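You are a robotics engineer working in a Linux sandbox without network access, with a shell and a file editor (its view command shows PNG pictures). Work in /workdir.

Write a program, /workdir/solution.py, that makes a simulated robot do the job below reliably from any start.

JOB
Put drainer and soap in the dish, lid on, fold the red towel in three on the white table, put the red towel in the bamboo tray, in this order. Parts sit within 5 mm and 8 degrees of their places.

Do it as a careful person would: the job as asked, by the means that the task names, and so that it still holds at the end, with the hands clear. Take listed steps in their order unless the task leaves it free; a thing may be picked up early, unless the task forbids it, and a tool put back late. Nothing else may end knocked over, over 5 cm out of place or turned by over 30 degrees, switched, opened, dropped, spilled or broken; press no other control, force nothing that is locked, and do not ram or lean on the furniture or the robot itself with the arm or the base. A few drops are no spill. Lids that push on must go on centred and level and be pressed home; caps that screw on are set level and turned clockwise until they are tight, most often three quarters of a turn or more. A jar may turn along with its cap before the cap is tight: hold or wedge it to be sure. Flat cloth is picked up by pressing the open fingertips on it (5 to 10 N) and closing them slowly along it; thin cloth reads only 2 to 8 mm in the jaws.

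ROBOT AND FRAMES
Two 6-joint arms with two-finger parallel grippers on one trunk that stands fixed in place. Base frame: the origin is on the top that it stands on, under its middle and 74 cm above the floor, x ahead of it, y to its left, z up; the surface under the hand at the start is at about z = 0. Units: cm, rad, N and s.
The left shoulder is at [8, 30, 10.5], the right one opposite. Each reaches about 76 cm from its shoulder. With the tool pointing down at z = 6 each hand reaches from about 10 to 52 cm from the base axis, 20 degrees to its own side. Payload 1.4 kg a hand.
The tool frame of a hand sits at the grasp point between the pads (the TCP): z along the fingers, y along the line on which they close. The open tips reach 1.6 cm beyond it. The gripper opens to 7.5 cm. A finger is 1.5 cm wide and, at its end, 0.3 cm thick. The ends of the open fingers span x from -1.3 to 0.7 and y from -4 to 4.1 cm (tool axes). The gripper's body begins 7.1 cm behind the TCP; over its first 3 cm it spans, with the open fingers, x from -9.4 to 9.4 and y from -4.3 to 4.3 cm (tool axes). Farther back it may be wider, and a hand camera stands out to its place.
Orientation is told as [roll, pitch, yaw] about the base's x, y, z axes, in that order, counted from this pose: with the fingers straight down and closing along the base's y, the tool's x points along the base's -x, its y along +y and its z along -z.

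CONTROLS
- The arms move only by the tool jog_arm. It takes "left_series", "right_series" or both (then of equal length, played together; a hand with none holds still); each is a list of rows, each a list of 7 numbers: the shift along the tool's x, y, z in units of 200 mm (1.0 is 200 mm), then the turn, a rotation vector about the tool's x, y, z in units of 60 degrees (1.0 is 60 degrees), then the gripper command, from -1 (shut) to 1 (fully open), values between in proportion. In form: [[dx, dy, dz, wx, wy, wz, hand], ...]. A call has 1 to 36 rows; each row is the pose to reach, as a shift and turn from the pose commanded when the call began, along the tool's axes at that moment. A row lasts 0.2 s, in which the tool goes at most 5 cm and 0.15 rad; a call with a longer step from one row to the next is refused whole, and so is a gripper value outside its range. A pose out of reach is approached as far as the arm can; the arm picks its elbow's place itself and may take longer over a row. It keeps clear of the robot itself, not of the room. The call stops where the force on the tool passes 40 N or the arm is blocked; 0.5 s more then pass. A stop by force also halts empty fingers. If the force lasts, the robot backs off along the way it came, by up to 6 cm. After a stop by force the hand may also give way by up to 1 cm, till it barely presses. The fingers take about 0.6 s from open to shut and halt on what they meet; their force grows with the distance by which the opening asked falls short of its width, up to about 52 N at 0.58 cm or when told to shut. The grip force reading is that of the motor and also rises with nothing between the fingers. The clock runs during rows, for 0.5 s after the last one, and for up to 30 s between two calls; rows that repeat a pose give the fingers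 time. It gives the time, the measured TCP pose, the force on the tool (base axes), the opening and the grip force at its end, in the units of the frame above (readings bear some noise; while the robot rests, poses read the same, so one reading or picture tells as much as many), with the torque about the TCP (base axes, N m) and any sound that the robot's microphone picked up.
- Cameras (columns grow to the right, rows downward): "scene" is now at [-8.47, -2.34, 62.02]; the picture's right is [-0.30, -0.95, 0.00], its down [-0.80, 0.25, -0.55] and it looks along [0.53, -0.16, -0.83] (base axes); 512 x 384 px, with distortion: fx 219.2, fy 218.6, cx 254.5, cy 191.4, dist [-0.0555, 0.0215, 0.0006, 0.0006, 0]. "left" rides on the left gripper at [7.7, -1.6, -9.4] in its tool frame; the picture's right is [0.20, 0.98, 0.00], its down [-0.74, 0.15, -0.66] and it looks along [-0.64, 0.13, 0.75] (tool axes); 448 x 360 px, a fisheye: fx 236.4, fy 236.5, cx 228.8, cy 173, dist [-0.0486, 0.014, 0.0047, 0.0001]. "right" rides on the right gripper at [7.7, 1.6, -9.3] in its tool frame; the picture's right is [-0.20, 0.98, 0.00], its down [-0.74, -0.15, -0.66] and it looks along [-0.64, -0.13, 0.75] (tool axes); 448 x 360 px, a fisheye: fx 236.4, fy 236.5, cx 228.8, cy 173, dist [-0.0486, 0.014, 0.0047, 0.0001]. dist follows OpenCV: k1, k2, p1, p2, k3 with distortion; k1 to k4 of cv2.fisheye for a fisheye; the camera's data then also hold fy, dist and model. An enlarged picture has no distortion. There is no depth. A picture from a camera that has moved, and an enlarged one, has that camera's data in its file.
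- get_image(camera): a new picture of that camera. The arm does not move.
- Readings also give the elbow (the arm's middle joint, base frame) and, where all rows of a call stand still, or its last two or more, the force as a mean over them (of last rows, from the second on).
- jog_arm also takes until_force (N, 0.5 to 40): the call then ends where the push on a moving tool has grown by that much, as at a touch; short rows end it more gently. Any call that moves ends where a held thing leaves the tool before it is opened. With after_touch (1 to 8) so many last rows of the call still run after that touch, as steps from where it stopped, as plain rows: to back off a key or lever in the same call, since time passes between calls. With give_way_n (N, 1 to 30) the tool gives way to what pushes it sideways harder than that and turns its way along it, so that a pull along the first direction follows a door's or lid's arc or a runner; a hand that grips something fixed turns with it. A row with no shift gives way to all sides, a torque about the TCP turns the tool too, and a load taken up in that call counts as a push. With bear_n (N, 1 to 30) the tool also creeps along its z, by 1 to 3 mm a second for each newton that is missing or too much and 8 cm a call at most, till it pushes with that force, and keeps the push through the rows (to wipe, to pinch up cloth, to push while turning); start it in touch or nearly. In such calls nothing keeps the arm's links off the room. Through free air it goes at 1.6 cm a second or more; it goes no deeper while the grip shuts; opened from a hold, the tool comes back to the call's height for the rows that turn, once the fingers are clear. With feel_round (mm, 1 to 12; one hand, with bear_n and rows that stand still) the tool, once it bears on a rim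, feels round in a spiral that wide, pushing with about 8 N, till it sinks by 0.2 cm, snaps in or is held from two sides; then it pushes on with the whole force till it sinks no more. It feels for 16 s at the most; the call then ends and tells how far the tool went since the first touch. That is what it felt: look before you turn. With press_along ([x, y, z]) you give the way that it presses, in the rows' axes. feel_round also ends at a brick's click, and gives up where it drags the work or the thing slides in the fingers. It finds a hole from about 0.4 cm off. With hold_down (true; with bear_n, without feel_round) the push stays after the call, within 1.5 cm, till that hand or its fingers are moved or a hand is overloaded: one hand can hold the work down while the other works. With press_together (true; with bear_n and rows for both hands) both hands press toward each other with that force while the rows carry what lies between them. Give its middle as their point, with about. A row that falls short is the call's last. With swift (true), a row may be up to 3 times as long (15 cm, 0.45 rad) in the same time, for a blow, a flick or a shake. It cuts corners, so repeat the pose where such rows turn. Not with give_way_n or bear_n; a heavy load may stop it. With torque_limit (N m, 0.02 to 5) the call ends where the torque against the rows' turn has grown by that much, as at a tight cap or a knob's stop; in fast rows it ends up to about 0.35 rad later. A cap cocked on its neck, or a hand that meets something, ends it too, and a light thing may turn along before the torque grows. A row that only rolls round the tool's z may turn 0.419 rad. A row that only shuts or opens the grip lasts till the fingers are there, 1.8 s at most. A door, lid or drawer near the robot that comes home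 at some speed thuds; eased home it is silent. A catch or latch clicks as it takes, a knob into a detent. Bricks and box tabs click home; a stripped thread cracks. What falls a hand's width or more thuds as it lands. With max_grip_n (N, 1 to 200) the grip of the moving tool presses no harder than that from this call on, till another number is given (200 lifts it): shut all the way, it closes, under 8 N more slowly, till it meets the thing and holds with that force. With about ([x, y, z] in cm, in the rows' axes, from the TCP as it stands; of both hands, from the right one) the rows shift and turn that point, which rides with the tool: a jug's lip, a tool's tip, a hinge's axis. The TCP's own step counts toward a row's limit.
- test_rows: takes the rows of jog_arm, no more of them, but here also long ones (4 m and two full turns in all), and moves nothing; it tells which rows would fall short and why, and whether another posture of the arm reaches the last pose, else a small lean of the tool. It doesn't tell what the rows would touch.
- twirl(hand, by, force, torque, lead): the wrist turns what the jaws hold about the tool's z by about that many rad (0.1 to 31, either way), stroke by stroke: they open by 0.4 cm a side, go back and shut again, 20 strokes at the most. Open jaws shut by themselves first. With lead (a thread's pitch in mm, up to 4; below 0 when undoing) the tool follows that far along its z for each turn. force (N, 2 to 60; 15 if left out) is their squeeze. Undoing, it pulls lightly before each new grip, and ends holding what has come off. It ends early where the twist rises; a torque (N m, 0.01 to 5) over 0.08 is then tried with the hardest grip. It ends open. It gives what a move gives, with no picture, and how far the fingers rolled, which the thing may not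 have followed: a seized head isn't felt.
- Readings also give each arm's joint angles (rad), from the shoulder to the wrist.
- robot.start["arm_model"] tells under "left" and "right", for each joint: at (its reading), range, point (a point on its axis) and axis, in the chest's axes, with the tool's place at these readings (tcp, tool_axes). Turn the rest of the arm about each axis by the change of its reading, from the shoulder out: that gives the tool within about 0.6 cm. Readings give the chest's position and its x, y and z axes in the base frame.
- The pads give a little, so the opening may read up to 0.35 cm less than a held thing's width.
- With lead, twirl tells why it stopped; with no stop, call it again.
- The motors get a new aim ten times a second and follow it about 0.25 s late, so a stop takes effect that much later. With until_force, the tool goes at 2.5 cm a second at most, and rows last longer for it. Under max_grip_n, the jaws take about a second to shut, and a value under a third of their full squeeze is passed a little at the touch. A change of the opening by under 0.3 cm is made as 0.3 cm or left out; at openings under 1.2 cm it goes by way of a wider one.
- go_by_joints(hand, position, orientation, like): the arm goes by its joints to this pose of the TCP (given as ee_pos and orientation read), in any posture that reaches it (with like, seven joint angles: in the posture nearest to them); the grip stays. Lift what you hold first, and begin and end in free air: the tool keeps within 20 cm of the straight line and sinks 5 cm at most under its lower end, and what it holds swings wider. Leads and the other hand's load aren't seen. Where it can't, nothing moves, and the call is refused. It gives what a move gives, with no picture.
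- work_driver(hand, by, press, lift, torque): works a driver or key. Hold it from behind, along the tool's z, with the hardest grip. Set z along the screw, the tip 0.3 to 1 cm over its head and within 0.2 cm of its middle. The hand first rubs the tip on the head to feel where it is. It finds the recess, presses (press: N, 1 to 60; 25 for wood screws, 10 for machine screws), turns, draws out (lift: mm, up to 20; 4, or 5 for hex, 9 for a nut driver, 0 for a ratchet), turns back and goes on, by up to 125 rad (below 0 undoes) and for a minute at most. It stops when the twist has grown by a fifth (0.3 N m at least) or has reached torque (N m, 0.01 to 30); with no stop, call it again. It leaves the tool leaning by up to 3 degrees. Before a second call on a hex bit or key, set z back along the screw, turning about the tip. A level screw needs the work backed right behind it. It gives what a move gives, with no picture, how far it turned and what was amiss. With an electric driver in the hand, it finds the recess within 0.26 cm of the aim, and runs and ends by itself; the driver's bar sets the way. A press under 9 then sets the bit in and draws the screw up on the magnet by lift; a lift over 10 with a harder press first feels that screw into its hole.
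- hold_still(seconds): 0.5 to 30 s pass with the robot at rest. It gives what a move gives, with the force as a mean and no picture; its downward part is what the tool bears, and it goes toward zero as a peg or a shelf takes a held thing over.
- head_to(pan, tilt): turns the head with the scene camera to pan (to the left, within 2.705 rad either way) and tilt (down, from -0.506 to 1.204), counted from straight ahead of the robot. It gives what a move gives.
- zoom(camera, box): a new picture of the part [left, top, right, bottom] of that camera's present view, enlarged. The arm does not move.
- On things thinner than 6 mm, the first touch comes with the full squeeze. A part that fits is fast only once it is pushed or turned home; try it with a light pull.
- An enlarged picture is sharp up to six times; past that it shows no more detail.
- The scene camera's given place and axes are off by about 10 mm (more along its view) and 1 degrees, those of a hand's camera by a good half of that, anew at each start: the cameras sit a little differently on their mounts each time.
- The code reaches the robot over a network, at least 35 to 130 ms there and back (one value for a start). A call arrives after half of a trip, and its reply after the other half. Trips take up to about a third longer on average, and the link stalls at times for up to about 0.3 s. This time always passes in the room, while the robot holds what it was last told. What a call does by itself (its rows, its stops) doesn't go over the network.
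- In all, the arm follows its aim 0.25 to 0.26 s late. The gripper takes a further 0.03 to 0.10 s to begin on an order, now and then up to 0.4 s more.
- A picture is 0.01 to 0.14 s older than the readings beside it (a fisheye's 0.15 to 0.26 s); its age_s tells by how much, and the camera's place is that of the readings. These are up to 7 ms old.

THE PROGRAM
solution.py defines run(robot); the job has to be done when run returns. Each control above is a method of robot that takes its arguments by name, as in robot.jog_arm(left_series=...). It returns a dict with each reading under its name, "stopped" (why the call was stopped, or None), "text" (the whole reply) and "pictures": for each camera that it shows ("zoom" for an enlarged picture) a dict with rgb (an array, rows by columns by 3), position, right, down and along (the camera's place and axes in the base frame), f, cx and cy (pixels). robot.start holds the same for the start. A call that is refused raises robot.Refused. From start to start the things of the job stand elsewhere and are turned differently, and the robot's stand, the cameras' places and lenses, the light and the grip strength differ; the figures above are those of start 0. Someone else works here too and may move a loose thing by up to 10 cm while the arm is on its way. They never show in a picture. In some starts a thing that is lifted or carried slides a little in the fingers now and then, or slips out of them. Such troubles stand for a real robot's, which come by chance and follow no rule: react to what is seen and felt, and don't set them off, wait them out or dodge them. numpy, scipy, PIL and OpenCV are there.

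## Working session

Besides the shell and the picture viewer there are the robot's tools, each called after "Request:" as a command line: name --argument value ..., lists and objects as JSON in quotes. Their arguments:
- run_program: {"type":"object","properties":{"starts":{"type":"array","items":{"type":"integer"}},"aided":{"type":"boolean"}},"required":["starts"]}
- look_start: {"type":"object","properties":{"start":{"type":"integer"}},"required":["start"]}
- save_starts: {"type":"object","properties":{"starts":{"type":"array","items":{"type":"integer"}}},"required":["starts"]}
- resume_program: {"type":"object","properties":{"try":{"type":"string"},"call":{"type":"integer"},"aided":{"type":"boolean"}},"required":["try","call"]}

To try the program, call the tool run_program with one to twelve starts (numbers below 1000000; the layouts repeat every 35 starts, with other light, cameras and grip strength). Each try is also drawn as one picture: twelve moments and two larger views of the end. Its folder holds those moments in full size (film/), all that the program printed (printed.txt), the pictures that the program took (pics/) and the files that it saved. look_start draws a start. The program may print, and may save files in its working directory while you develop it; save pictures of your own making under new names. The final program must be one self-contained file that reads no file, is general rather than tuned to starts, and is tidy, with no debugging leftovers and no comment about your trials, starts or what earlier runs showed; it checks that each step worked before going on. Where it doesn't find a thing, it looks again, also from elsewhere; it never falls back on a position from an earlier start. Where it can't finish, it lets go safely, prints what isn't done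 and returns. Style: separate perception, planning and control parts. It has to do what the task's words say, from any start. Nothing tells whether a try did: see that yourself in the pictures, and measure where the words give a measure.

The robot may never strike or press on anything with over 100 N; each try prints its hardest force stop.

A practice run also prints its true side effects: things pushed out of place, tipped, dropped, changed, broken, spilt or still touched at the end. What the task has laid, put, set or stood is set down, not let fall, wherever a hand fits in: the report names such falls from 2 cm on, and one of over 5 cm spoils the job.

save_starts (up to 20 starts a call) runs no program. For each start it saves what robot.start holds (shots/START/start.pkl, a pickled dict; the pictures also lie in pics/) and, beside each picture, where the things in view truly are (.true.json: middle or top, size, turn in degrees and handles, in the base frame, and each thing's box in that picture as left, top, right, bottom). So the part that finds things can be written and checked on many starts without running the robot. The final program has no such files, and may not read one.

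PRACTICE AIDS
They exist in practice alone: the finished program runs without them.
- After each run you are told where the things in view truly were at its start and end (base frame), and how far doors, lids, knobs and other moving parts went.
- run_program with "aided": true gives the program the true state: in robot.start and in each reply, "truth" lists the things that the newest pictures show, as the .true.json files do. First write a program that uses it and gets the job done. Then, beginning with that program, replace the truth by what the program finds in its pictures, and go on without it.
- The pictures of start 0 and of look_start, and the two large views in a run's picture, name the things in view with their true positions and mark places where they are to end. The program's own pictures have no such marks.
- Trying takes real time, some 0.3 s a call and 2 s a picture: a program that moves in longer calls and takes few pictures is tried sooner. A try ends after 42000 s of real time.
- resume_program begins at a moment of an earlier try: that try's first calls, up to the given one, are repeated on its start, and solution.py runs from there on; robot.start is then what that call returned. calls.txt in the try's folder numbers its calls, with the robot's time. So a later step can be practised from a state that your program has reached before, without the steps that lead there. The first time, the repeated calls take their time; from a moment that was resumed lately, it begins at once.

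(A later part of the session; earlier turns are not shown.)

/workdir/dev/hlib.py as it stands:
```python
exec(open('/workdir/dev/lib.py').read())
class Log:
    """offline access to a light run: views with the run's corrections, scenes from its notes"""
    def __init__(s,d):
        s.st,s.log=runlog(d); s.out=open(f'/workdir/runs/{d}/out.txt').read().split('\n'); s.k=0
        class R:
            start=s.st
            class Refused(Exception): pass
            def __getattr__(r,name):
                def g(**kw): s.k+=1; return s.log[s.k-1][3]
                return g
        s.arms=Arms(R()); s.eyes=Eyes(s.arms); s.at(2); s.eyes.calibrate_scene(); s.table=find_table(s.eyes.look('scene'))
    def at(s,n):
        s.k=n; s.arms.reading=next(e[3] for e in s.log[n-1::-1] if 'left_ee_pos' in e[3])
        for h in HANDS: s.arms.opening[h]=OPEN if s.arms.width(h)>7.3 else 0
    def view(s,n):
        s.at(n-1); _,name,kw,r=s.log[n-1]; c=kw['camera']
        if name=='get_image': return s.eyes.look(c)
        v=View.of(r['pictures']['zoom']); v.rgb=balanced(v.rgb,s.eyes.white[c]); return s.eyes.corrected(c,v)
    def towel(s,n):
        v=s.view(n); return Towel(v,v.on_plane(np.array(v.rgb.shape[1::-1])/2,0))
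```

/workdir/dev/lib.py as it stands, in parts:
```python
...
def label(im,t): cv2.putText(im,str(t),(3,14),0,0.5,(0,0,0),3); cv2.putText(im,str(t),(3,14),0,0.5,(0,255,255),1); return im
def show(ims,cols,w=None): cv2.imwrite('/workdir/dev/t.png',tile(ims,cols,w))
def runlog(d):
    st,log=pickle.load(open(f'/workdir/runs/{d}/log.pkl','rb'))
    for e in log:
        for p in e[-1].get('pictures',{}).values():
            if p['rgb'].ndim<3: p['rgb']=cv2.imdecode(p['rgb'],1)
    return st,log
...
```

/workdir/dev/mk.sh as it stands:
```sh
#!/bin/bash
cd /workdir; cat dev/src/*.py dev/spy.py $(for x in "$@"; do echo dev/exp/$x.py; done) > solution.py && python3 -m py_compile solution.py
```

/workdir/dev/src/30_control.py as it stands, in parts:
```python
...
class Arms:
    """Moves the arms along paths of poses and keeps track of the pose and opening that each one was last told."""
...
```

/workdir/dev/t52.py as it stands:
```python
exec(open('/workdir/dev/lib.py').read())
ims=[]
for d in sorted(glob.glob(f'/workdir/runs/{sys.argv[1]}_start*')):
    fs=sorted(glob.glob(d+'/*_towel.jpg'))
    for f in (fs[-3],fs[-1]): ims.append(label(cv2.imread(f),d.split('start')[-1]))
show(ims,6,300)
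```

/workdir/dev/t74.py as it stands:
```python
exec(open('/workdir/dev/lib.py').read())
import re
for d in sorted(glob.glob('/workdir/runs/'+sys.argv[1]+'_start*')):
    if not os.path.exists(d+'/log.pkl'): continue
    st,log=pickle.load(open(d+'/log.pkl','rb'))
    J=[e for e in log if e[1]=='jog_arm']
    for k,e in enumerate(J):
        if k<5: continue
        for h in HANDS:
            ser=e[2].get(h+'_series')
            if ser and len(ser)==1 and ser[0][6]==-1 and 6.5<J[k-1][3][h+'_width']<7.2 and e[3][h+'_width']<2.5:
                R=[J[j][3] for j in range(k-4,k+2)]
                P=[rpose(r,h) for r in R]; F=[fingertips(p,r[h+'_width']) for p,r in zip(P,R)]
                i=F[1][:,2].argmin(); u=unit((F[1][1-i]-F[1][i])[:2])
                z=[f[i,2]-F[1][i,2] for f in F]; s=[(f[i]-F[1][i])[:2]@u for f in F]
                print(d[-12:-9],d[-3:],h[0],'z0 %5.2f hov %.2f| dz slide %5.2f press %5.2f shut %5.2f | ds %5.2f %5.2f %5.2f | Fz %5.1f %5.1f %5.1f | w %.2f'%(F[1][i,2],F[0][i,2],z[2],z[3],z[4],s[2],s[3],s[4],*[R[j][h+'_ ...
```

View /workdir/dev/t.png

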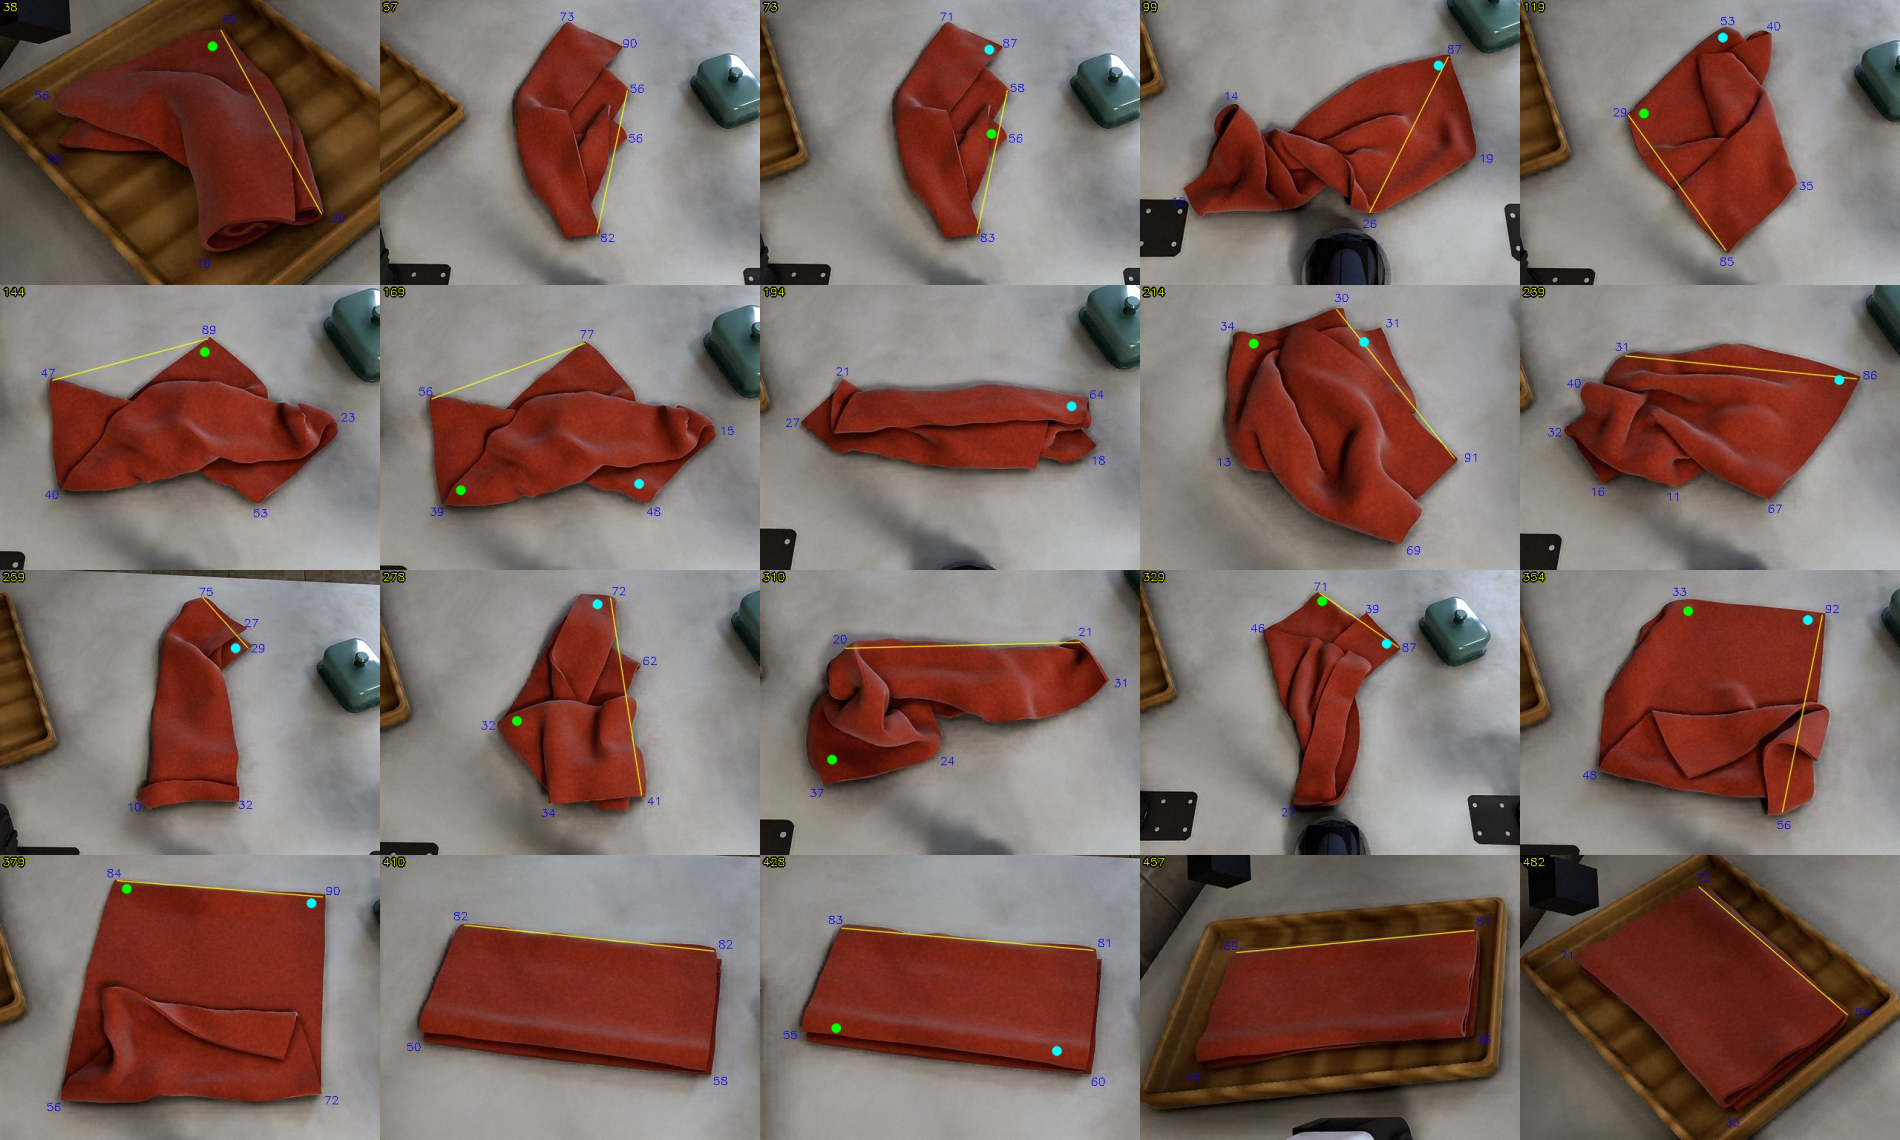

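```bash
cd /workdir/dev
bash mk.sh light; cat sum.sh
```

```text
#!/bin/bash
# sum.sh RUN PATTERN [N]
for d in $(ls -d /workdir/runs/$1_start* | sort -t t -k 3 -n); do echo "== ${d##*start} $(tail -1 $d/out.txt | cut -d' ' -f1,2)"; grep -E "$2" $d/out.txt | cut -c1-${W:-170} | head -${3:-12}; done
```

Request:
run_program --starts '[568,569,570,571,572,573,574,575,576,577,578,579]'

```text
start 568: the program ran to its end; ended at 324 s after 268 calls; force stops 0; side effects: none; picture: runs/041_start568/film.png
truly, at the start (base frame, cm): teal soap dish middle [40.0, -35.6, 0.7], turned -63.0 degrees; slatted soap drainer middle [49.4, -17.3, 0.7], turned -95.0 degrees; purple soap bar middle [54.0, 3.2, 1.0], turned 107.0 degrees; teal china lid middle [19.5, -17.6, 3.2], turned 128.0 degrees; red towel middle [39.3, -0.1, 1.9], its own corners [[50.4, 9.5, 0.9], [34.7, 5.7, 0.3], [20.3, -6.9, 0.3], [48.5, -10.8, 0.3]], 33% lying open; white table top [29.0, 10.5, 0.0], turned 88.0 degrees; bamboo tray inside top [37.2, 37.8, 0.6], turned 90.0 degrees; bamboo tray middle [37.2, 37.8, 1.4], turned 90.0 degrees
truly, at the end (base frame, cm): teal soap dish middle [40.5, -35.4, 0.7], turned -63.0 degrees; teal china lid middle [40.7, -35.5, 3.7], turned 117.0 degrees; red towel middle [37.0, 38.8, 1.9], its own corners [[53.1, 43.4, 3.2], [24.2, 47.2, 1.7], [24.8, 30.2, 1.7], [51.0, 33.1, 0.9]], 34% lying open; white table top [29.0, 10.5, 0.0], turned 88.0 degrees; bamboo tray inside top [37.3, 38.0, 0.6], turned 88.0 degrees; bamboo tray middle [37.3, 38.0, 1.4], turned 88.0 degrees
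The job is done.

start 569: the program ran to its end; ended at 313 s after 225 calls; force stops 0; side effects: none; picture: runs/041_start569/film.png
truly, at the start (base frame, cm): teal soap dish middle [41.8, -15.7, 0.7], turned 109.0 degrees; slatted soap drainer middle [50.6, -37.3, 0.7], turned 159.0 degrees; purple soap bar middle [55.2, -19.0, 1.0], turned 115.0 degrees; teal china lid middle [25.2, -30.7, 3.2], turned -128.0 degrees; red towel middle [34.5, 7.0, 2.0], its own corners [[43.5, 17.7, 0.3], [29.3, 11.6, 0.3], [24.9, 7.8, 3.2], [45.0, -2.6, 0.3]], 28% lying open; white table top [28.2, 8.1, 0.0], turned 92.0 degrees; bamboo tray inside top [34.6, 44.5, 0.6], turned 87.0 degrees; bamboo tray middle [34.6, 44.5, 1.4], turned 87.0 degrees
truly, at the end (base frame, cm): teal soap dish middle [41.8, -15.7, 0.7], turned 109.0 degrees; teal china lid middle [42.0, -15.5, 3.7], turned -71.0 degrees; red towel middle [37.2, 44.7, 1.5], its own corners [[52.7, 51.9, 1.7], [23.1, 53.4, 1.3], [22.7, 36.5, 0.9], [51.3, 39.6, 0.9]], 35% lying open; white table top [28.2, 8.1, 0.0], turned 92.0 degrees; bamboo tray inside top [35.9, 44.9, 0.6], turned 90.0 degrees
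The job is done.

start 570: the program ran to its end; ended at 943 s after 506 calls; force stops 0; side effects: none; picture: runs/041_start570/film.png
truly, at the start (base frame, cm): teal soap dish middle [48.6, -33.4, 0.7], turned -10.0 degrees; slatted soap drainer middle [56.7, -14.0, 0.7], turned 60.0 degrees; purple soap bar middle [52.5, 6.5, 1.0], turned -20.0 degrees; teal china lid middle [25.7, -23.4, 3.2], turned -7.0 degrees; red towel middle [33.5, 8.6, 1.9], its own corners [[41.0, 21.0, 0.5], [27.5, 12.1, 0.3], [16.9, -1.7, 2.8], [44.5, 2.0, 0.3]], 28% lying open; white table top [25.1, 8.1, 0.0], turned 100.0 degrees; bamboo tray inside top [31.0, 43.9, 0.6], turned 109.0 degrees; bamboo tray middle [31.0, 43.9, 1.4], turned 109.0 degrees; succulent middle [8.0, -56.8, 5.3], turned 100.0 degrees
truly, at the end (base frame, cm): teal soap dish middle [48.6, -33.4, 0.7], turned -10.0 degrees; teal china lid middle [48.7, -33.2, 3.7], turned -10.0 degrees; red towel middle [31.5, 44.9, 1.5], its own corners [[15.5, 47.4, 0.9], [42.5, 57.9, 1.0], [48.5, 42.7, 1.9], [20.9, 32.1, 1.3]], 36% lying open; white table top [25.1, 8.1, 0.0], turned 100.0 degrees; bamboo tray inside top [31.3, 44.0, 0.6], turned 110.0 degrees; bamboo tray middle [31.3, 44.0, 1.4], turned 110.0 degrees
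The job is done.

start 571: the program ran to its end; ended at 314 s after 243 calls; force stops 0; side effects: none; picture: runs/041_start571/film.png
truly, at the start (base frame, cm): teal soap dish middle [34.6, -25.5, 0.7], turned 72.0 degrees; slatted soap drainer middle [49.2, -49.5, 0.7], turned -12.0 degrees; purple soap bar middle [45.3, -29.5, 1.0], turned -122.0 degrees; teal china lid middle [28.7, -46.7, 3.2], turned 32.0 degrees; red towel middle [35.5, -2.6, 2.0], its own corners [[44.3, 8.5, 0.7], [30.2, 1.8, 0.3], [24.2, -3.8, 3.5], [45.8, -10.3, 0.3]], 28% lying open; white table top [29.1, -3.2, 0.0], turned 84.0 degrees; bamboo tray inside top [37.8, 25.1, 0.6], turned 81.0 degrees; bamboo tray middle [37.8, 25.1, 1.4], turned 81.0 degrees; succulent middle [-5.5, -60.7, 5.3], turned 84.0 degrees
truly, at the end (base frame, cm): teal soap dish middle [34.7, -25.6, 0.7], turned 72.0 degrees; teal china lid middle [34.9, -25.7, 3.7], turned 72.0 degrees; red towel middle [38.0, 24.8, 1.4], its own corners [[53.7, 31.8, 1.7], [24.6, 34.8, 0.9], [23.1, 17.7, 1.1], [52.1, 16.2, 0.9]], 36% lying open; white table top [29.1, -3.2, 0.0], turned 84.0 degrees; bamboo tray inside top [37.8, 24.9, 0.6], turned 82.0 degrees; bamboo tray middle [37.8, 24.9, 1.4], turned 82.0 degrees
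The job is done.

start 572: the program ran to its end; ended at 266 s after 209 calls; force stops 0; side effects: none; picture: runs/041_start572/film.png
truly, at the start (base frame, cm): teal soap dish middle [31.3, -19.4, 0.7], turned 164.0 degrees; slatted soap drainer middle [41.5, -44.3, 0.7], turned -56.0 degrees; purple soap bar middle [49.3, -25.2, 1.0], turned 137.0 degrees; teal china lid middle [27.2, -34.6, 3.2], turned 0.0 degrees; red towel middle [31.6, 5.6, 2.0], its own corners [[43.5, 12.9, 0.3], [28.8, 12.0, 0.4], [11.4, 3.5, 0.8], [36.9, -6.1, 0.3]], 30% lying open; white table top [25.0, 4.0, 0.0], turned 78.0 degrees; bamboo tray inside top [41.5, 42.9, 0.6], turned 66.0 degrees; bamboo tray middle [41.5, 42.9, 1.4], turned 66.0 degrees
truly, at the end (base frame, cm): teal soap dish middle [31.3, -19.4, 0.7], turned 164.0 degrees; teal china lid middle [31.5, -19.6, 3.7], turned -16.0 degrees; red towel middle [43.7, 43.5, 1.7], its own corners [[60.6, 43.9, 1.0], [34.2, 56.8, 0.9], [28.7, 44.7, 0.9], [54.4, 33.0, 0.9]], 33% lying open; white table top [25.0, 4.0, 0.0], turned 78.0 degrees; bamboo tray inside top [42.7, 43.3, 0.6], turned 65.0 degrees
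The job is done.

start 573: the program ran to its end; ended at 289 s after 223 calls; force stops 0; side effects: none; picture: runs/041_start573/film.png
truly, at the start (base frame, cm): teal soap dish middle [40.8, -10.2, 0.7], turned 46.0 degrees; slatted soap drainer middle [23.8, -20.0, 0.7], turned -139.0 degrees; purple soap bar middle [31.1, -2.5, 1.0], turned 8.0 degrees; teal china lid middle [24.4, 5.7, 3.2], turned -136.0 degrees; red towel middle [41.0, 24.7, 2.0], its own corners [[53.4, 22.7, 1.7], [41.3, 29.7, 0.3], [22.2, 31.5, 0.3], [39.2, 12.3, 0.5]], 31% lying open; white table top [33.5, 28.7, 0.0], turned 54.0 degrees; bamboo tray inside top [53.1, 50.0, 0.6], turned 34.0 degrees; bamboo tray middle [53.1, 50.0, 1.4], turned 34.0 degrees
truly, at the end (base frame, cm): teal soap dish middle [40.9, -10.1, 0.7], turned 46.0 degrees; teal china lid middle [41.2, -10.1, 3.7], turned -134.0 degrees; red towel middle [52.8, 50.7, 1.7], its own corners [[66.5, 40.4, 1.9], [52.4, 65.5, 0.9], [38.5, 56.4, 0.9], [50.3, 46.3, 0.9]], 34% lying open; white table top [33.5, 28.7, 0.0], turned 54.0 degrees; bamboo tray inside top [53.2, 49.4, 0.6], turned 33.0 degrees
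The job is done.

start 574: the program ran to its end; ended at 281 s after 208 calls; force stops 0; side effects: none; picture: runs/041_start574/film.png
truly, at the start (base frame, cm): teal soap dish middle [30.6, -2.9, 0.7], turned -41.0 degrees; slatted soap drainer middle [23.9, -24.2, 0.7], turned -176.0 degrees; purple soap bar middle [37.5, -14.3, 1.0], turned 139.0 degrees; teal china lid middle [10.6, 6.8, 3.2], turned -64.0 degrees; red towel middle [49.3, 19.3, 2.0], its own corners [[61.2, 23.9, 0.3], [48.6, 26.5, 0.3], [40.8, 25.8, 2.6], [51.7, 6.0, 0.3]], 27% lying open; white table top [41.8, 23.9, 0.0], turned 36.0 degrees; bamboo tray middle [66.5, 40.6, 1.4], turned 29.0 degrees
truly, at the end (base frame, cm): teal soap dish middle [30.6, -2.9, 0.7], turned -41.0 degrees; teal china lid middle [30.6, -2.9, 3.7], turned -41.0 degrees; red towel middle [68.4, 38.9, 1.8], its own corners [[81.5, 30.5, 3.0], [64.3, 54.2, 2.7], [53.5, 46.8, 0.9], [69.9, 25.7, 0.8]], 33% lying open; white table top [41.8, 23.9, 0.0], turned 36.0 degrees; bamboo tray inside top [68.2, 39.9, 0.6], turned 29.0 degrees
The job is done.

start 575: the program ran to its end; ended at 293 s after 214 calls; force stops 0; side effects: none; picture: runs/041_start575/film.png
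truly, at the start (base frame, cm): teal soap dish middle [33.1, -3.9, 0.7], turned 49.0 degrees; slatted soap drainer middle [33.8, -18.1, 0.7], turned -114.0 degrees; purple soap bar middle [19.1, 7.4, 1.0], turned 137.0 degrees; teal china lid middle [17.1, -12.9, 3.2], turned -118.0 degrees; red towel middle [41.1, 22.0, 2.0], its own corners [[55.2, 18.4, 0.8], [43.4, 28.8, 0.3], [26.9, 34.8, 4.1], [38.3, 9.1, 0.3]], 29% lying open; white table top [36.2, 25.1, 0.0], turned 46.0 degrees; bamboo tray middle [62.5, 46.9, 1.4], turned 65.0 degrees
truly, at the end (base frame, cm): teal soap dish middle [33.6, -4.3, 0.7], turned 45.0 degrees; teal china lid middle [33.9, -4.4, 3.7], turned -135.0 degrees; red towel middle [62.8, 46.3, 1.6], its own corners [[80.1, 44.8, 0.9], [56.0, 60.5, 0.9], [46.4, 45.3, 0.9], [71.5, 32.9, 1.4]], 37% lying open; white table top [36.2, 25.1, 0.0], turned 46.0 degrees; bamboo tray inside top [61.5, 46.4, 0.6], turned 64.0 degrees
The job is done.

start 576: the program ran to its end; ended at 284 s after 225 calls; force stops 0; side effects: none; picture: runs/041_start576/film.png
truly, at the start (base frame, cm): teal soap dish middle [52.3, -30.6, 0.7], turned -28.0 degrees; slatted soap drainer middle [53.8, -47.9, 0.7], turned 170.0 degrees; purple soap bar middle [37.4, -28.9, 1.0], turned 54.0 degrees; teal china lid middle [19.3, -42.3, 3.2], turned -130.0 degrees; red towel middle [39.3, -2.5, 1.9], its own corners [[53.2, 2.3, 0.6], [37.6, 4.6, 0.4], [19.8, -0.4, 2.4], [43.8, -15.2, 0.3]], 30% lying open; white table top [30.2, -5.4, 0.0], turned 92.0 degrees; bamboo tray inside top [39.8, 25.7, 0.6], turned 77.0 degrees; bamboo tray middle [39.8, 25.7, 1.4], turned 77.0 degrees; succulent middle [4.3, -67.3, 5.3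], turned 92.0 degrees
truly, at the end (base frame, cm): teal soap dish middle [52.3, -30.6, 0.7], turned -28.0 degrees; teal china lid middle [52.4, -30.5, 3.7], turned -29.0 degrees; red towel middle [40.6, 26.9, 1.6], its own corners [[56.7, 32.2, 1.0], [27.6, 36.7, 1.7], [24.9, 20.0, 0.9], [52.5, 15.2, 0.9]], 36% lying open; white table top [30.2, -5.4, 0.0], turned 92.0 degrees; bamboo tray inside top [40.3, 26.3, 0.6], turned 79.0 degrees; bamboo tray middle [40.3, 26.3, 1.4], turned 79.0 degrees
The job is done.

start 577: the program ran to its end; ended at 307 s after 252 calls; force stops 0; side effects: none; picture: runs/041_start577/film.png
truly, at the start (base frame, cm): teal soap dish middle [44.0, -26.3, 0.7], turned 109.0 degrees; slatted soap drainer middle [39.0, -44.6, 0.7], turned -94.0 degrees; purple soap bar middle [55.0, -30.2, 1.0], turned -86.0 degrees; teal china lid middle [18.9, -24.1, 3.2], turned 73.0 degrees; red towel middle [35.1, 3.8, 1.9], its own corners [[47.3, 11.3, 0.3], [31.4, 10.0, 0.3], [24.4, 6.3, 3.0], [42.2, -7.6, 0.3]], 27% lying open; white table top [31.4, 3.9, 0.0], turned 76.0 degrees; bamboo tray inside top [48.7, 39.8, 0.6], turned 66.0 degrees; bamboo tray middle [48.7, 39.8, 1.4], turned 66.0 degrees
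truly, at the end (base frame, cm): teal soap dish middle [46.3, -25.4, 0.7], turned 107.0 degrees; teal china lid middle [46.4, -25.2, 3.7], turned 107.0 degrees; red towel middle [47.3, 39.9, 1.5], its own corners [[64.8, 41.3, 1.6], [37.9, 53.1, 0.9], [30.0, 40.5, 0.9], [55.3, 27.4, 0.9]], 37% lying open; white table top [31.4, 3.9, 0.0], turned 76.0 degrees; bamboo tray inside top [48.6, 39.7, 0.6], turned 66.0 degrees
The job is done.

start 578: the program ran to its end; ended at 314 s after 239 calls; force stops 0; side effects: none; picture: runs/041_start578/film.png
truly, at the start (base frame, cm): teal soap dish middle [18.1, 5.5, 0.7], turned -46.0 degrees; slatted soap drainer middle [27.9, -25.8, 0.7], turned -3.0 degrees; purple soap bar middle [34.7, -7.1, 1.0], turned 20.0 degrees; teal china lid middle [15.6, -14.8, 3.2], turned 23.0 degrees; red towel middle [42.0, 17.7, 1.9], its own corners [[54.4, 25.1, 0.5], [39.0, 24.3, 0.3], [31.1, 19.7, 2.8], [49.9, 6.6, 0.3]], 29% lying open; white table top [29.5, 22.6, 0.0], turned 56.0 degrees; bamboo tray inside top [54.7, 51.1, 0.6], turned 65.0 degrees; bamboo tray middle [54.7, 51.1, 1.4], turned 65.0 degrees
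truly, at the end (base frame, cm): teal soap dish middle [18.1, 5.5, 0.7], turned -46.0 degrees; teal china lid middle [18.0, 5.7, 3.7], turned -45.0 degrees; red towel middle [56.0, 49.8, 1.5], its own corners [[73.0, 50.4, 1.8], [46.9, 63.5, 0.9], [40.0, 48.7, 1.0], [65.4, 37.0, 0.9]], 35% lying open; white table top [29.5, 22.6, 0.0], turned 56.0 degrees; bamboo tray inside top [54.6, 50.9, 0.6], turned 63.0 degrees
The job is done.

start 579: the program ran to its end; ended at 290 s after 216 calls; force stops 0; side effects: none; picture: runs/041_start579/film.png
truly, at the start (base frame, cm): teal soap dish middle [51.2, -31.8, 0.7], turned -11.0 degrees; slatted soap drainer middle [56.8, -16.9, 0.7], turned -13.0 degrees; purple soap bar middle [47.9, -8.7, 1.0], turned 28.0 degrees; teal china lid middle [23.1, -9.0, 3.2], turned 31.0 degrees; red towel middle [32.6, 6.8, 2.0], its own corners [[42.2, 16.8, 0.3], [27.6, 11.5, 0.3], [21.4, 7.6, 3.1], [41.1, -3.2, 0.3]], 27% lying open; white table top [29.0, 11.7, 0.0], turned 92.0 degrees; bamboo tray inside top [29.4, 52.0, 0.6], turned 85.0 degrees; bamboo tray middle [29.4, 52.0, 1.4], turned 85.0 degrees; succulent middle [3.3, -50.3, 5.3], turned 92.0 degrees
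truly, at the end (base frame, cm): teal soap dish middle [51.2, -31.8, 0.7], turned -11.0 degrees; teal china lid middle [51.3, -32.0, 3.7], turned -11.0 degrees; red towel middle [27.2, 51.8, 1.5], its own corners [[43.6, 56.4, 2.4], [14.6, 62.3, 0.9], [11.6, 45.8, 0.9], [40.6, 42.4, 0.9]], 35% lying open; white table top [29.0, 11.7, 0.0], turned 92.0 degrees; bamboo tray inside top [27.6, 52.6, 0.6], turned 82.0 degrees
The job is done.
```

```bash
cd /workdir/dev; W=150 bash sum.sh 041 "failed|missed \[[lr]|coax|!" 8; python3 t74.py 041; python3 t52.py 041
```

```text
== 568 268 322s/915
65 61s/128 ! jog_arm stopped in row 7 (right hand): the held thing left the tool; the commanded pose is now the measured one 
65 61s/128 failed carrying the soap was cut short
== 569 225 311s/946
185 261s/729 coax left 1.46 [-3.80,2.80,2.20]
186 261s/736 coax left 0.90 [-5.70,4.80,1.90]
== 570 506 942s/3429
467 895s/3201 coax right 2.48 [-8.30,1.00,6.90]
468 895s/3206 coax right 1.45 [-5.50,-0.30,0.90]
== 571 243 312s/906
16 13s/26 failed the drainer is not where it should be
201 261s/685 coax left 0.73 [-2.60,-1.70,2.10]
202 262s/691 coax right 0.80 [-3.30,-1.50,1.00]
== 572 209 264s/825
169 219s/629 coax right 0.79 [-4.30,-1.80,-0.10]
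== 573 223 288s/900
181 237s/694 coax left 1.60 [-7.70,6.70,4.50]
202 268s/835 ! jog_arm  [left hand out of reach, approached as far as the arm can: row 1 (row 1: the arm would meet the robot's body; short by 0.8 cm 
== 574 208 279s/844
== 575 214 291s/941
173 243s/737 coax left 1.10 [-5.70,-0.90,-0.20]
== 576 225 283s/884
186 238s/698 coax right 1.37 [-6.30,-0.90,0.40]
== 577 252 305s/966
51 50s/110 failed the soap is not where it should be
205 260s/785 coax left 0.91 [0.60,-9.60,1.90]
206 261s/789 coax right 0.86 [-4.70,-1.60,1.10]
== 578 239 313s/991
74 70s/135 ! jog_arm stopped in row 2 (right hand): the held thing left the tool; the commanded pose is now the measured one 
75 70s/135 failed the lid has slipped
189 256s/754 coax left 1.38 [-5.00,5.10,1.70]
199 266s/819 coax left 1.01 [-5.60,3.50,1.80]
== 579 216 289s/887
041 568 l z0  0.07 hov 2.29| dz slide  0.03 press -0.01 shut  0.64 | ds  2.05  1.98  5.99 | Fz   9.2  -0.1   4.6 | w 0.80
041 568 r z0  0.34 hov 2.31| dz slide  0.26 press  0.01 shut  0.87 | ds  1.41  1.27  4.96 | Fz   5.2   0.0   2.7 | w 0.76
041 569 l z0 -0.13 hov -0.11| dz slide  0.06 press -0.06 shut  0.92 | ds  0.61  0.69  4.90 | Fz   1.9   0.9   5.1 | w 0.83
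041 569 r z0  0.83 hov 0.84| dz slide  0.00 press -0.05 shut  0.44 | ds  0.02 -0.01  3.39 | Fz   0.4   1.5   3.7 | w 1.26
041 570 l z0  0.14 hov 0.13| dz slide  0.00 press -0.08 shut  0.61 | ds  0.00 -0.05  3.47 | Fz  -0.7  -0.1   4.5 | w 1.05
041 570 r z0 -0.03 hov -0.06| dz slide -0.02 press -0.09 shut  0.62 | ds  1.05  1.02  5.34 | Fz   0.9  -0.1   5.4 | w 0.99
041 571 l z0  0.18 hov 0.01| dz slide -0.05 press -0.22 shut  0.43 | ds  0.19  0.21  3.67 | Fz   0.4  -0.1   3.6 | w 1.03
041 571 r z0  0.40 hov 0.37| dz slide -0.02 press -0.12 shut  0.80 | ds  0.42  0.35  4.16 | Fz   1.0   0.4   4.5 | w 1.09
041 572 l z0  0.20 hov 0.01| dz slide  0.00 press -0.21 shut  0.52 | ds  0.01 -0.12  3.50 | Fz  -1.1   0.8   3.4 | w 0.86
041 572 r z0  0.05 hov 0.01| dz slide  0.10 press -0.04 shut  0.52 | ds  0.65  0.57  4.31 | Fz  -0.1   1.4   5.4 | w 0.94
041 573 l z0  0.09 hov 0.00| dz slide  0.04 press -0.08 shut  0.44 | ds  1.14  1.33  5.23 | Fz   4.5   0.0   4.8 | w 1.07
041 573 r z0  0.31 hov 0.08| dz slide  0.02 press -0.25 shut  0.48 | ds  0.00 -0.00  3.30 | Fz   0.6   0.6   2.6 | w 0.90
041 574 l z0  0.38 hov 2.09| dz slide  0.28 press  0.09 shut  1.33 | ds  2.09  2.02  6.25 | Fz  13.3   2.6   9.2 | w 1.12
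041 574 r z0  0.46 hov 2.24| dz slide  0.14 press  0.04 shut  0.81 | ds  1.85  1.77  5.49 | Fz  11.6  -0.3   6.1 | w 0.81
041 575 l z0  0.13 hov 0.09| dz slide -0.00 press -0.03 shut  0.94 | ds  0.68  0.65  5.05 | Fz  -0.2   0.7   5.8 | w 0.85
041 575 r z0  1.90 hov 1.66| dz slide  0.01 press -0.23 shut  0.02 | ds  0.00 -0.15  3.15 | Fz   0.2  -0.4   4.5 | w 0.85
041 576 l z0  0.40 hov 0.30| dz slide  0.01 press -0.08 shut  0.59 | ds  0.02 -0.08  3.32 | Fz  -0.7  -0.2   7.0 | w 0.82
041 576 r z0  0.04 hov -0.02| dz slide  0.03 press -0.04 shut  0.99 | ds  0.76  0.77  5.04 | Fz   0.4   0.5   6.4 | w 0.82
041 577 l z0  0.54 hov 0.55| dz slide -0.01 press -0.05 shut  0.33 | ds  0.00 -0.05  3.63 | Fz   0.3   1.4   4.8 | w 0.84
041 577 r z0 -0.00 hov -0.00| dz slide  0.06 press -0.01 shut  0.91 | ds  0.47  0.35  4.35 | Fz   1.1  -0.4   5.6 | w 0.75
041 578 l z0  0.10 hov 0.06| dz slide  0.04 press -0.06 shut  0.80 | ds  0.72  0.67  5.13 | Fz   1.7   1.2   5.5 | w 0.70
041 578 r z0  0.32 hov 0.11| dz slide -0.02 press -0.22 shut  0.63 | ds  0.01 -0.12  3.14 | Fz  -1.2  -0.8   3.0 | w 1.01
041 578 l z0  0.13 hov 0.08| dz slide  0.05 press -0.06 shut  0.75 | ds  0.55  0.51  4.92 | Fz   1.8   1.5   5.8 | w 0.88
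041 579 l z0 -0.07 hov 2.19| dz slide  0.03 press -0.02 shut  0.55 | ds  1.71  1.64  5.35 | Fz   6.9  -0.2   5.1 | w 1.03
041 579 r z0  0.39 hov 2.05| dz slide  0.14 press -0.02 shut  0.84 | ds  2.06  2.00  5.63 | Fz  13.0   0.6   7.1 | w 0.89
```

View /workdir/dev/t.png

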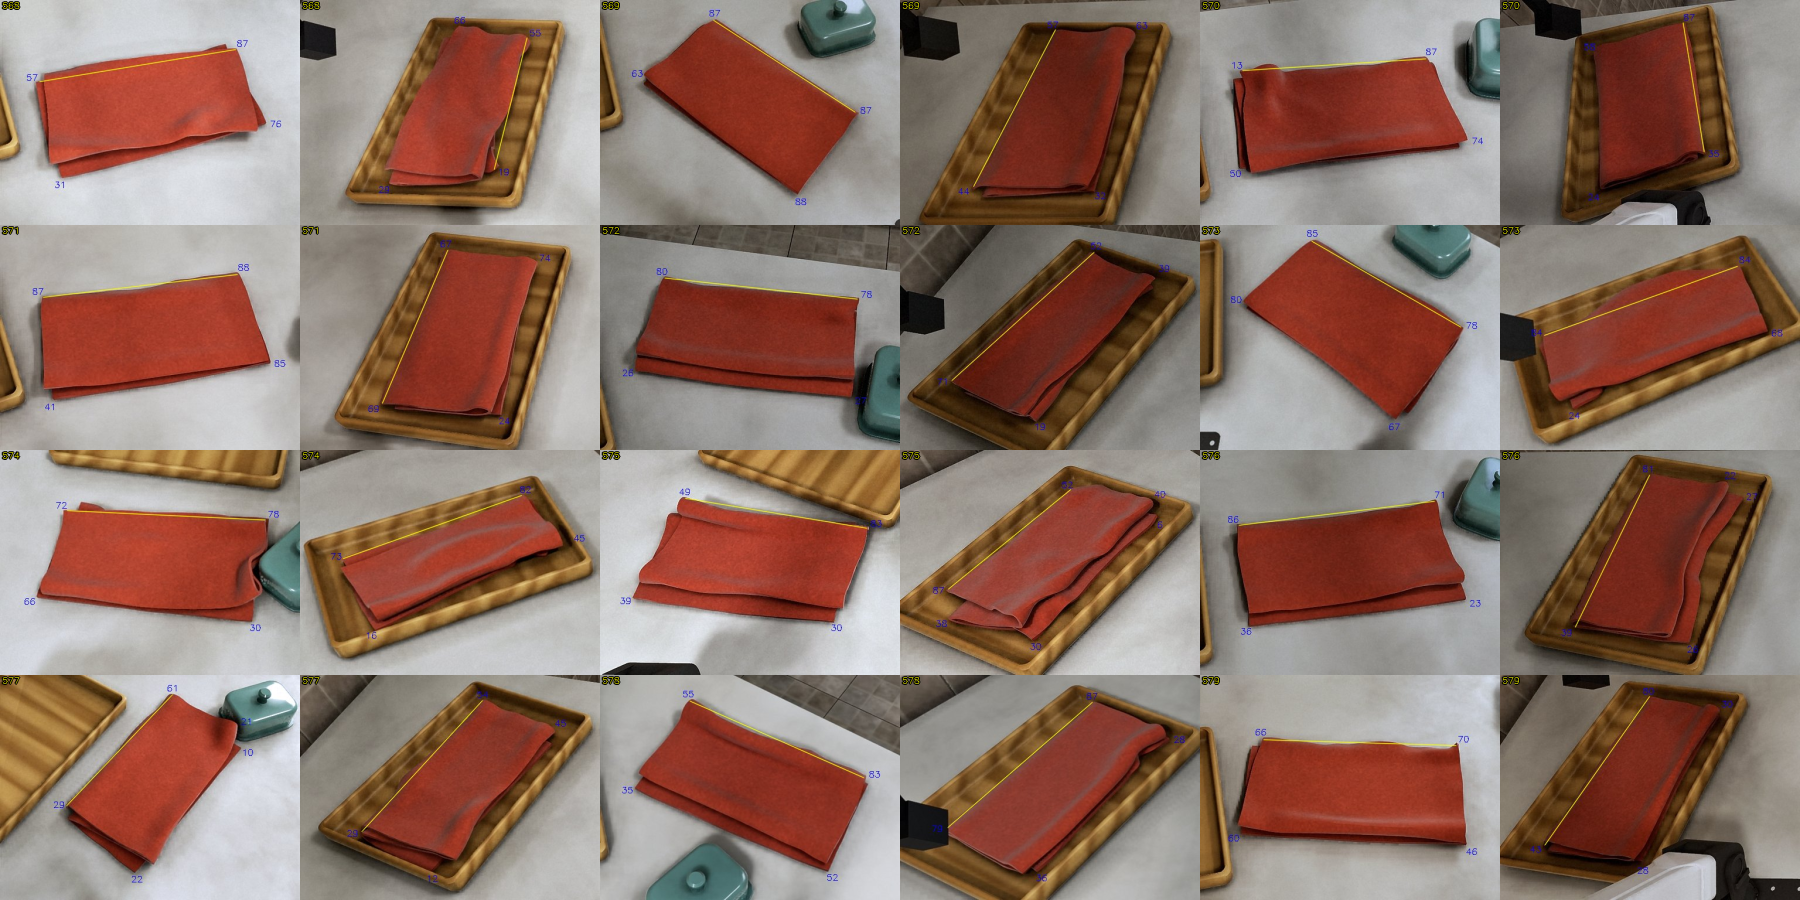

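```bash
cd /workdir/dev
for s in 573 575; do sed -n '/ stow /,$p' ../runs/041_start$s/out.txt | grep -v found | cut -c1-190 | head -18; done; grep "found lid\|found dish\|pinch\|lifted\|slide" ../runs/041_start577/out.txt | awk '{k=$3$4 int(substr($6,2)*2)} k!=p||$3!="found"{print} {p=k}' | cut -c1-110 | tail -32
cat > t78.py <<'E'
exec(open('hlib.py').read())
ims=[]
for d in sorted(glob.glob('/workdir/runs/'+sys.argv[1]+'_start*')):
    out=open(d+'/out.txt').read().split('\n'); st,log=runlog(os.path.basename(d))
    n=int([l for l in out if ' missed ' in l][-1].split()[0])
    for e in log[n-2:n]:
        if e[1]=='get_image':
            c=e[2]['camera']; W=[x[3][c+'_width'] for x in log[n-3:n+4] if x[1]=='jog_arm' and x[3][c+'_width']<3]
            ims.append(label(np.ascontiguousarray(e[3]['pictures'][c]['rgb'][20:280,50:400,::-1]),f'{d[-3:]} {c[0]} '+' '.join('%.2f'%w for w in W)))
show(ims,6,300)
E
python3 t78.py 041
```

```text
155 197s/603 stow -11.50 5.73 [26.26,41.12,3.31] [0.20,0.44]
155 197s/603 slide left [0.26,12.05,3.13] 0.10 [53.26,50.12,3.73] [26.26,41.12,3.31]
157 204s/611 rim at 0.20
160 207s/617 rim 0.81 [0.32,12.1,2.78]
164 216s/642 slid [-0.22,0.06,-0.2] [0.01,0.01,0.0] 0.78 [-0.30,1.40,2.90]
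174 224s/655 towel [[27.23,2.81],0.91,31.06,18.02] 515.72 2 True
174 224s/658 stow -11.50 2.24 [25.41,41.3,3.31] [0.20,0.44]
174 224s/658 pinch left [29.11,15.92] 0.20 0.01
175 229s/663 pinch right [14.99,-2.24] 0.44 1.05
178 233s/669 aimed left [-0.28,0.21] 0.91
179 233s/671 aimed right [1.46,-1.14] 0.88
181 237s/694 coax left 1.60 [-7.70,6.70,4.50]
183 239s/704 pressed {left:[[1.59,-1.04,0.61],[-2.80,4.20,4.80]],right:[[1.58,-1.35,0.91],[-1.00,0.90,2.60]]}
186 241s/724 missed []
187 242s/737 lifted {left:1.07,right:0.90}
197 262s/827 towel [[26.37,43.16],1.71,31.77,19.47] 521.00 0 True
199 262s/828 tray off [27.85,8.82] 24.02
199 262s/829 slide left [0.26,12.05,3.13] 0.10 [25.42,41.29,3.31] [53.26,50.12,3.73]
147 200s/639 stow -11.50 6.23 [56.37,19.71,2.81] [0.28,0.54]
147 200s/639 slide left [3.72,12.05,3.14] 0.20 [62.37,46.71,4.28] [56.37,19.71,2.81]
149 206s/647 rim at 0.10
152 210s/652 rim 0.78 [3.78,12.36,2.82]
156 219s/679 slid [-0.49,-0.19,-0.51] [0.01,0.02,-0.02] 0.78 [1.30,0.50,-3.20]
166 227s/696 towel [[31.47,27.68],1.38,32.33,18.47] 536.97 0 True
166 227s/698 stow -11.50 2.45 [55.18,18.4,2.72] [0.20,0.44]
166 227s/698 pinch left [27.01,40.26] 0.20 0.10
167 233s/704 pinch right [22.62,17.68] 0.44 0.62
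170 238s/712 aimed left [0.25,-0.05] 0.88
171 238s/713 aimed right [-1.43,2.32] 0.88
173 243s/737 coax left 1.10 [-5.70,-0.90,-0.20]
175 244s/748 pressed {left:[[1.69,-0.38,0.67],[-1.90,-0.20,5.80]],right:[[1.83,-0.42,2.5],[-1.20,-4.10,4.50]]}
178 247s/771 missed []
179 248s/784 lifted {left:0.85,right:0.85}
189 266s/870 towel [[56.51,17.65],1.15,33.01,18.09] 527.62 0 True
191 266s/872 tray off [7.19,28.28] 88.93
191 266s/872 slide left [18.05,8.38,3.11] 0.30 [55.17,18.43,2.72] [62.37,46.71,4.28]
9 4s/17 found lid 1.00 [18.87,-24.08,0.0]
10 4s/18 found dish 0.99 [44.07,-26.44,-0.0]
40 44s/94 found lid 1.10 [18.86,-24.09,0.0]
41 44s/95 found dish 1.05 [43.76,-26.41,-0.0]
54 54s/117 found lid 1.10 [18.87,-24.08,0.0]
55 54s/118 found dish 1.09 [43.75,-26.42,-0.0]
91 79s/175 found lid 1.10 [18.86,-24.08,0.0]
92 79s/176 found dish 1.08 [43.81,-26.5,0.0]
124 110s/250 found lid 1.10 [43.45,-26.11,0.5]
125 110s/250 found dish 1.10 [43.61,-26.33,-0.0]
128 110s/253 found lid 1.10 [43.96,-26.38,0.0]
130 110s/260 pinch left [22.17,4.45] 0.09 0.15
131 118s/273 pinch right [40.3,-5.7] 0.13 0.13
138 132s/345 lifted {left:0.49,right:0.00}
143 140s/397 lifted {right:0.42}
152 165s/511 found lid 1.10 [43.96,-26.39,0.0]
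154 165s/521 pinch left [39.27,13.65] 0.09 0.00
155 178s/532 pinch right [41.47,-12.17] 0.09 0.06
162 188s/561 lifted {left:0.40,right:0.43}
177 224s/713 found lid 1.10 [43.96,-26.39,0.0]
179 224s/717 slide left [-0.1,12.05,3.15] 0.00 [48.71,39.85,4.29] [39.71,18.85,4.09]
196 247s/755 found lid 1.10 [43.97,-26.4,0.0]
198 247s/759 pinch left [19.47,-5.3] 0.22 0.08
199 253s/767 pinch right [37.34,-19.77] 0.22 0.52
212 267s/832 lifted {left:0.84,right:0.75}
221 284s/916 found lid 0.50 None
225 284s/918 slide left [-0.1,12.05,3.15] 0.00 [39.45,17.98,4.07] [48.71,39.85,4.29]
245 305s/961 found lid 0.50 None
249 305s/964 found lid 1.00 [46.25,-25.18,0.5]
252 305s/966 found dish 1.00 [46.2,-25.47,-0.0]
```

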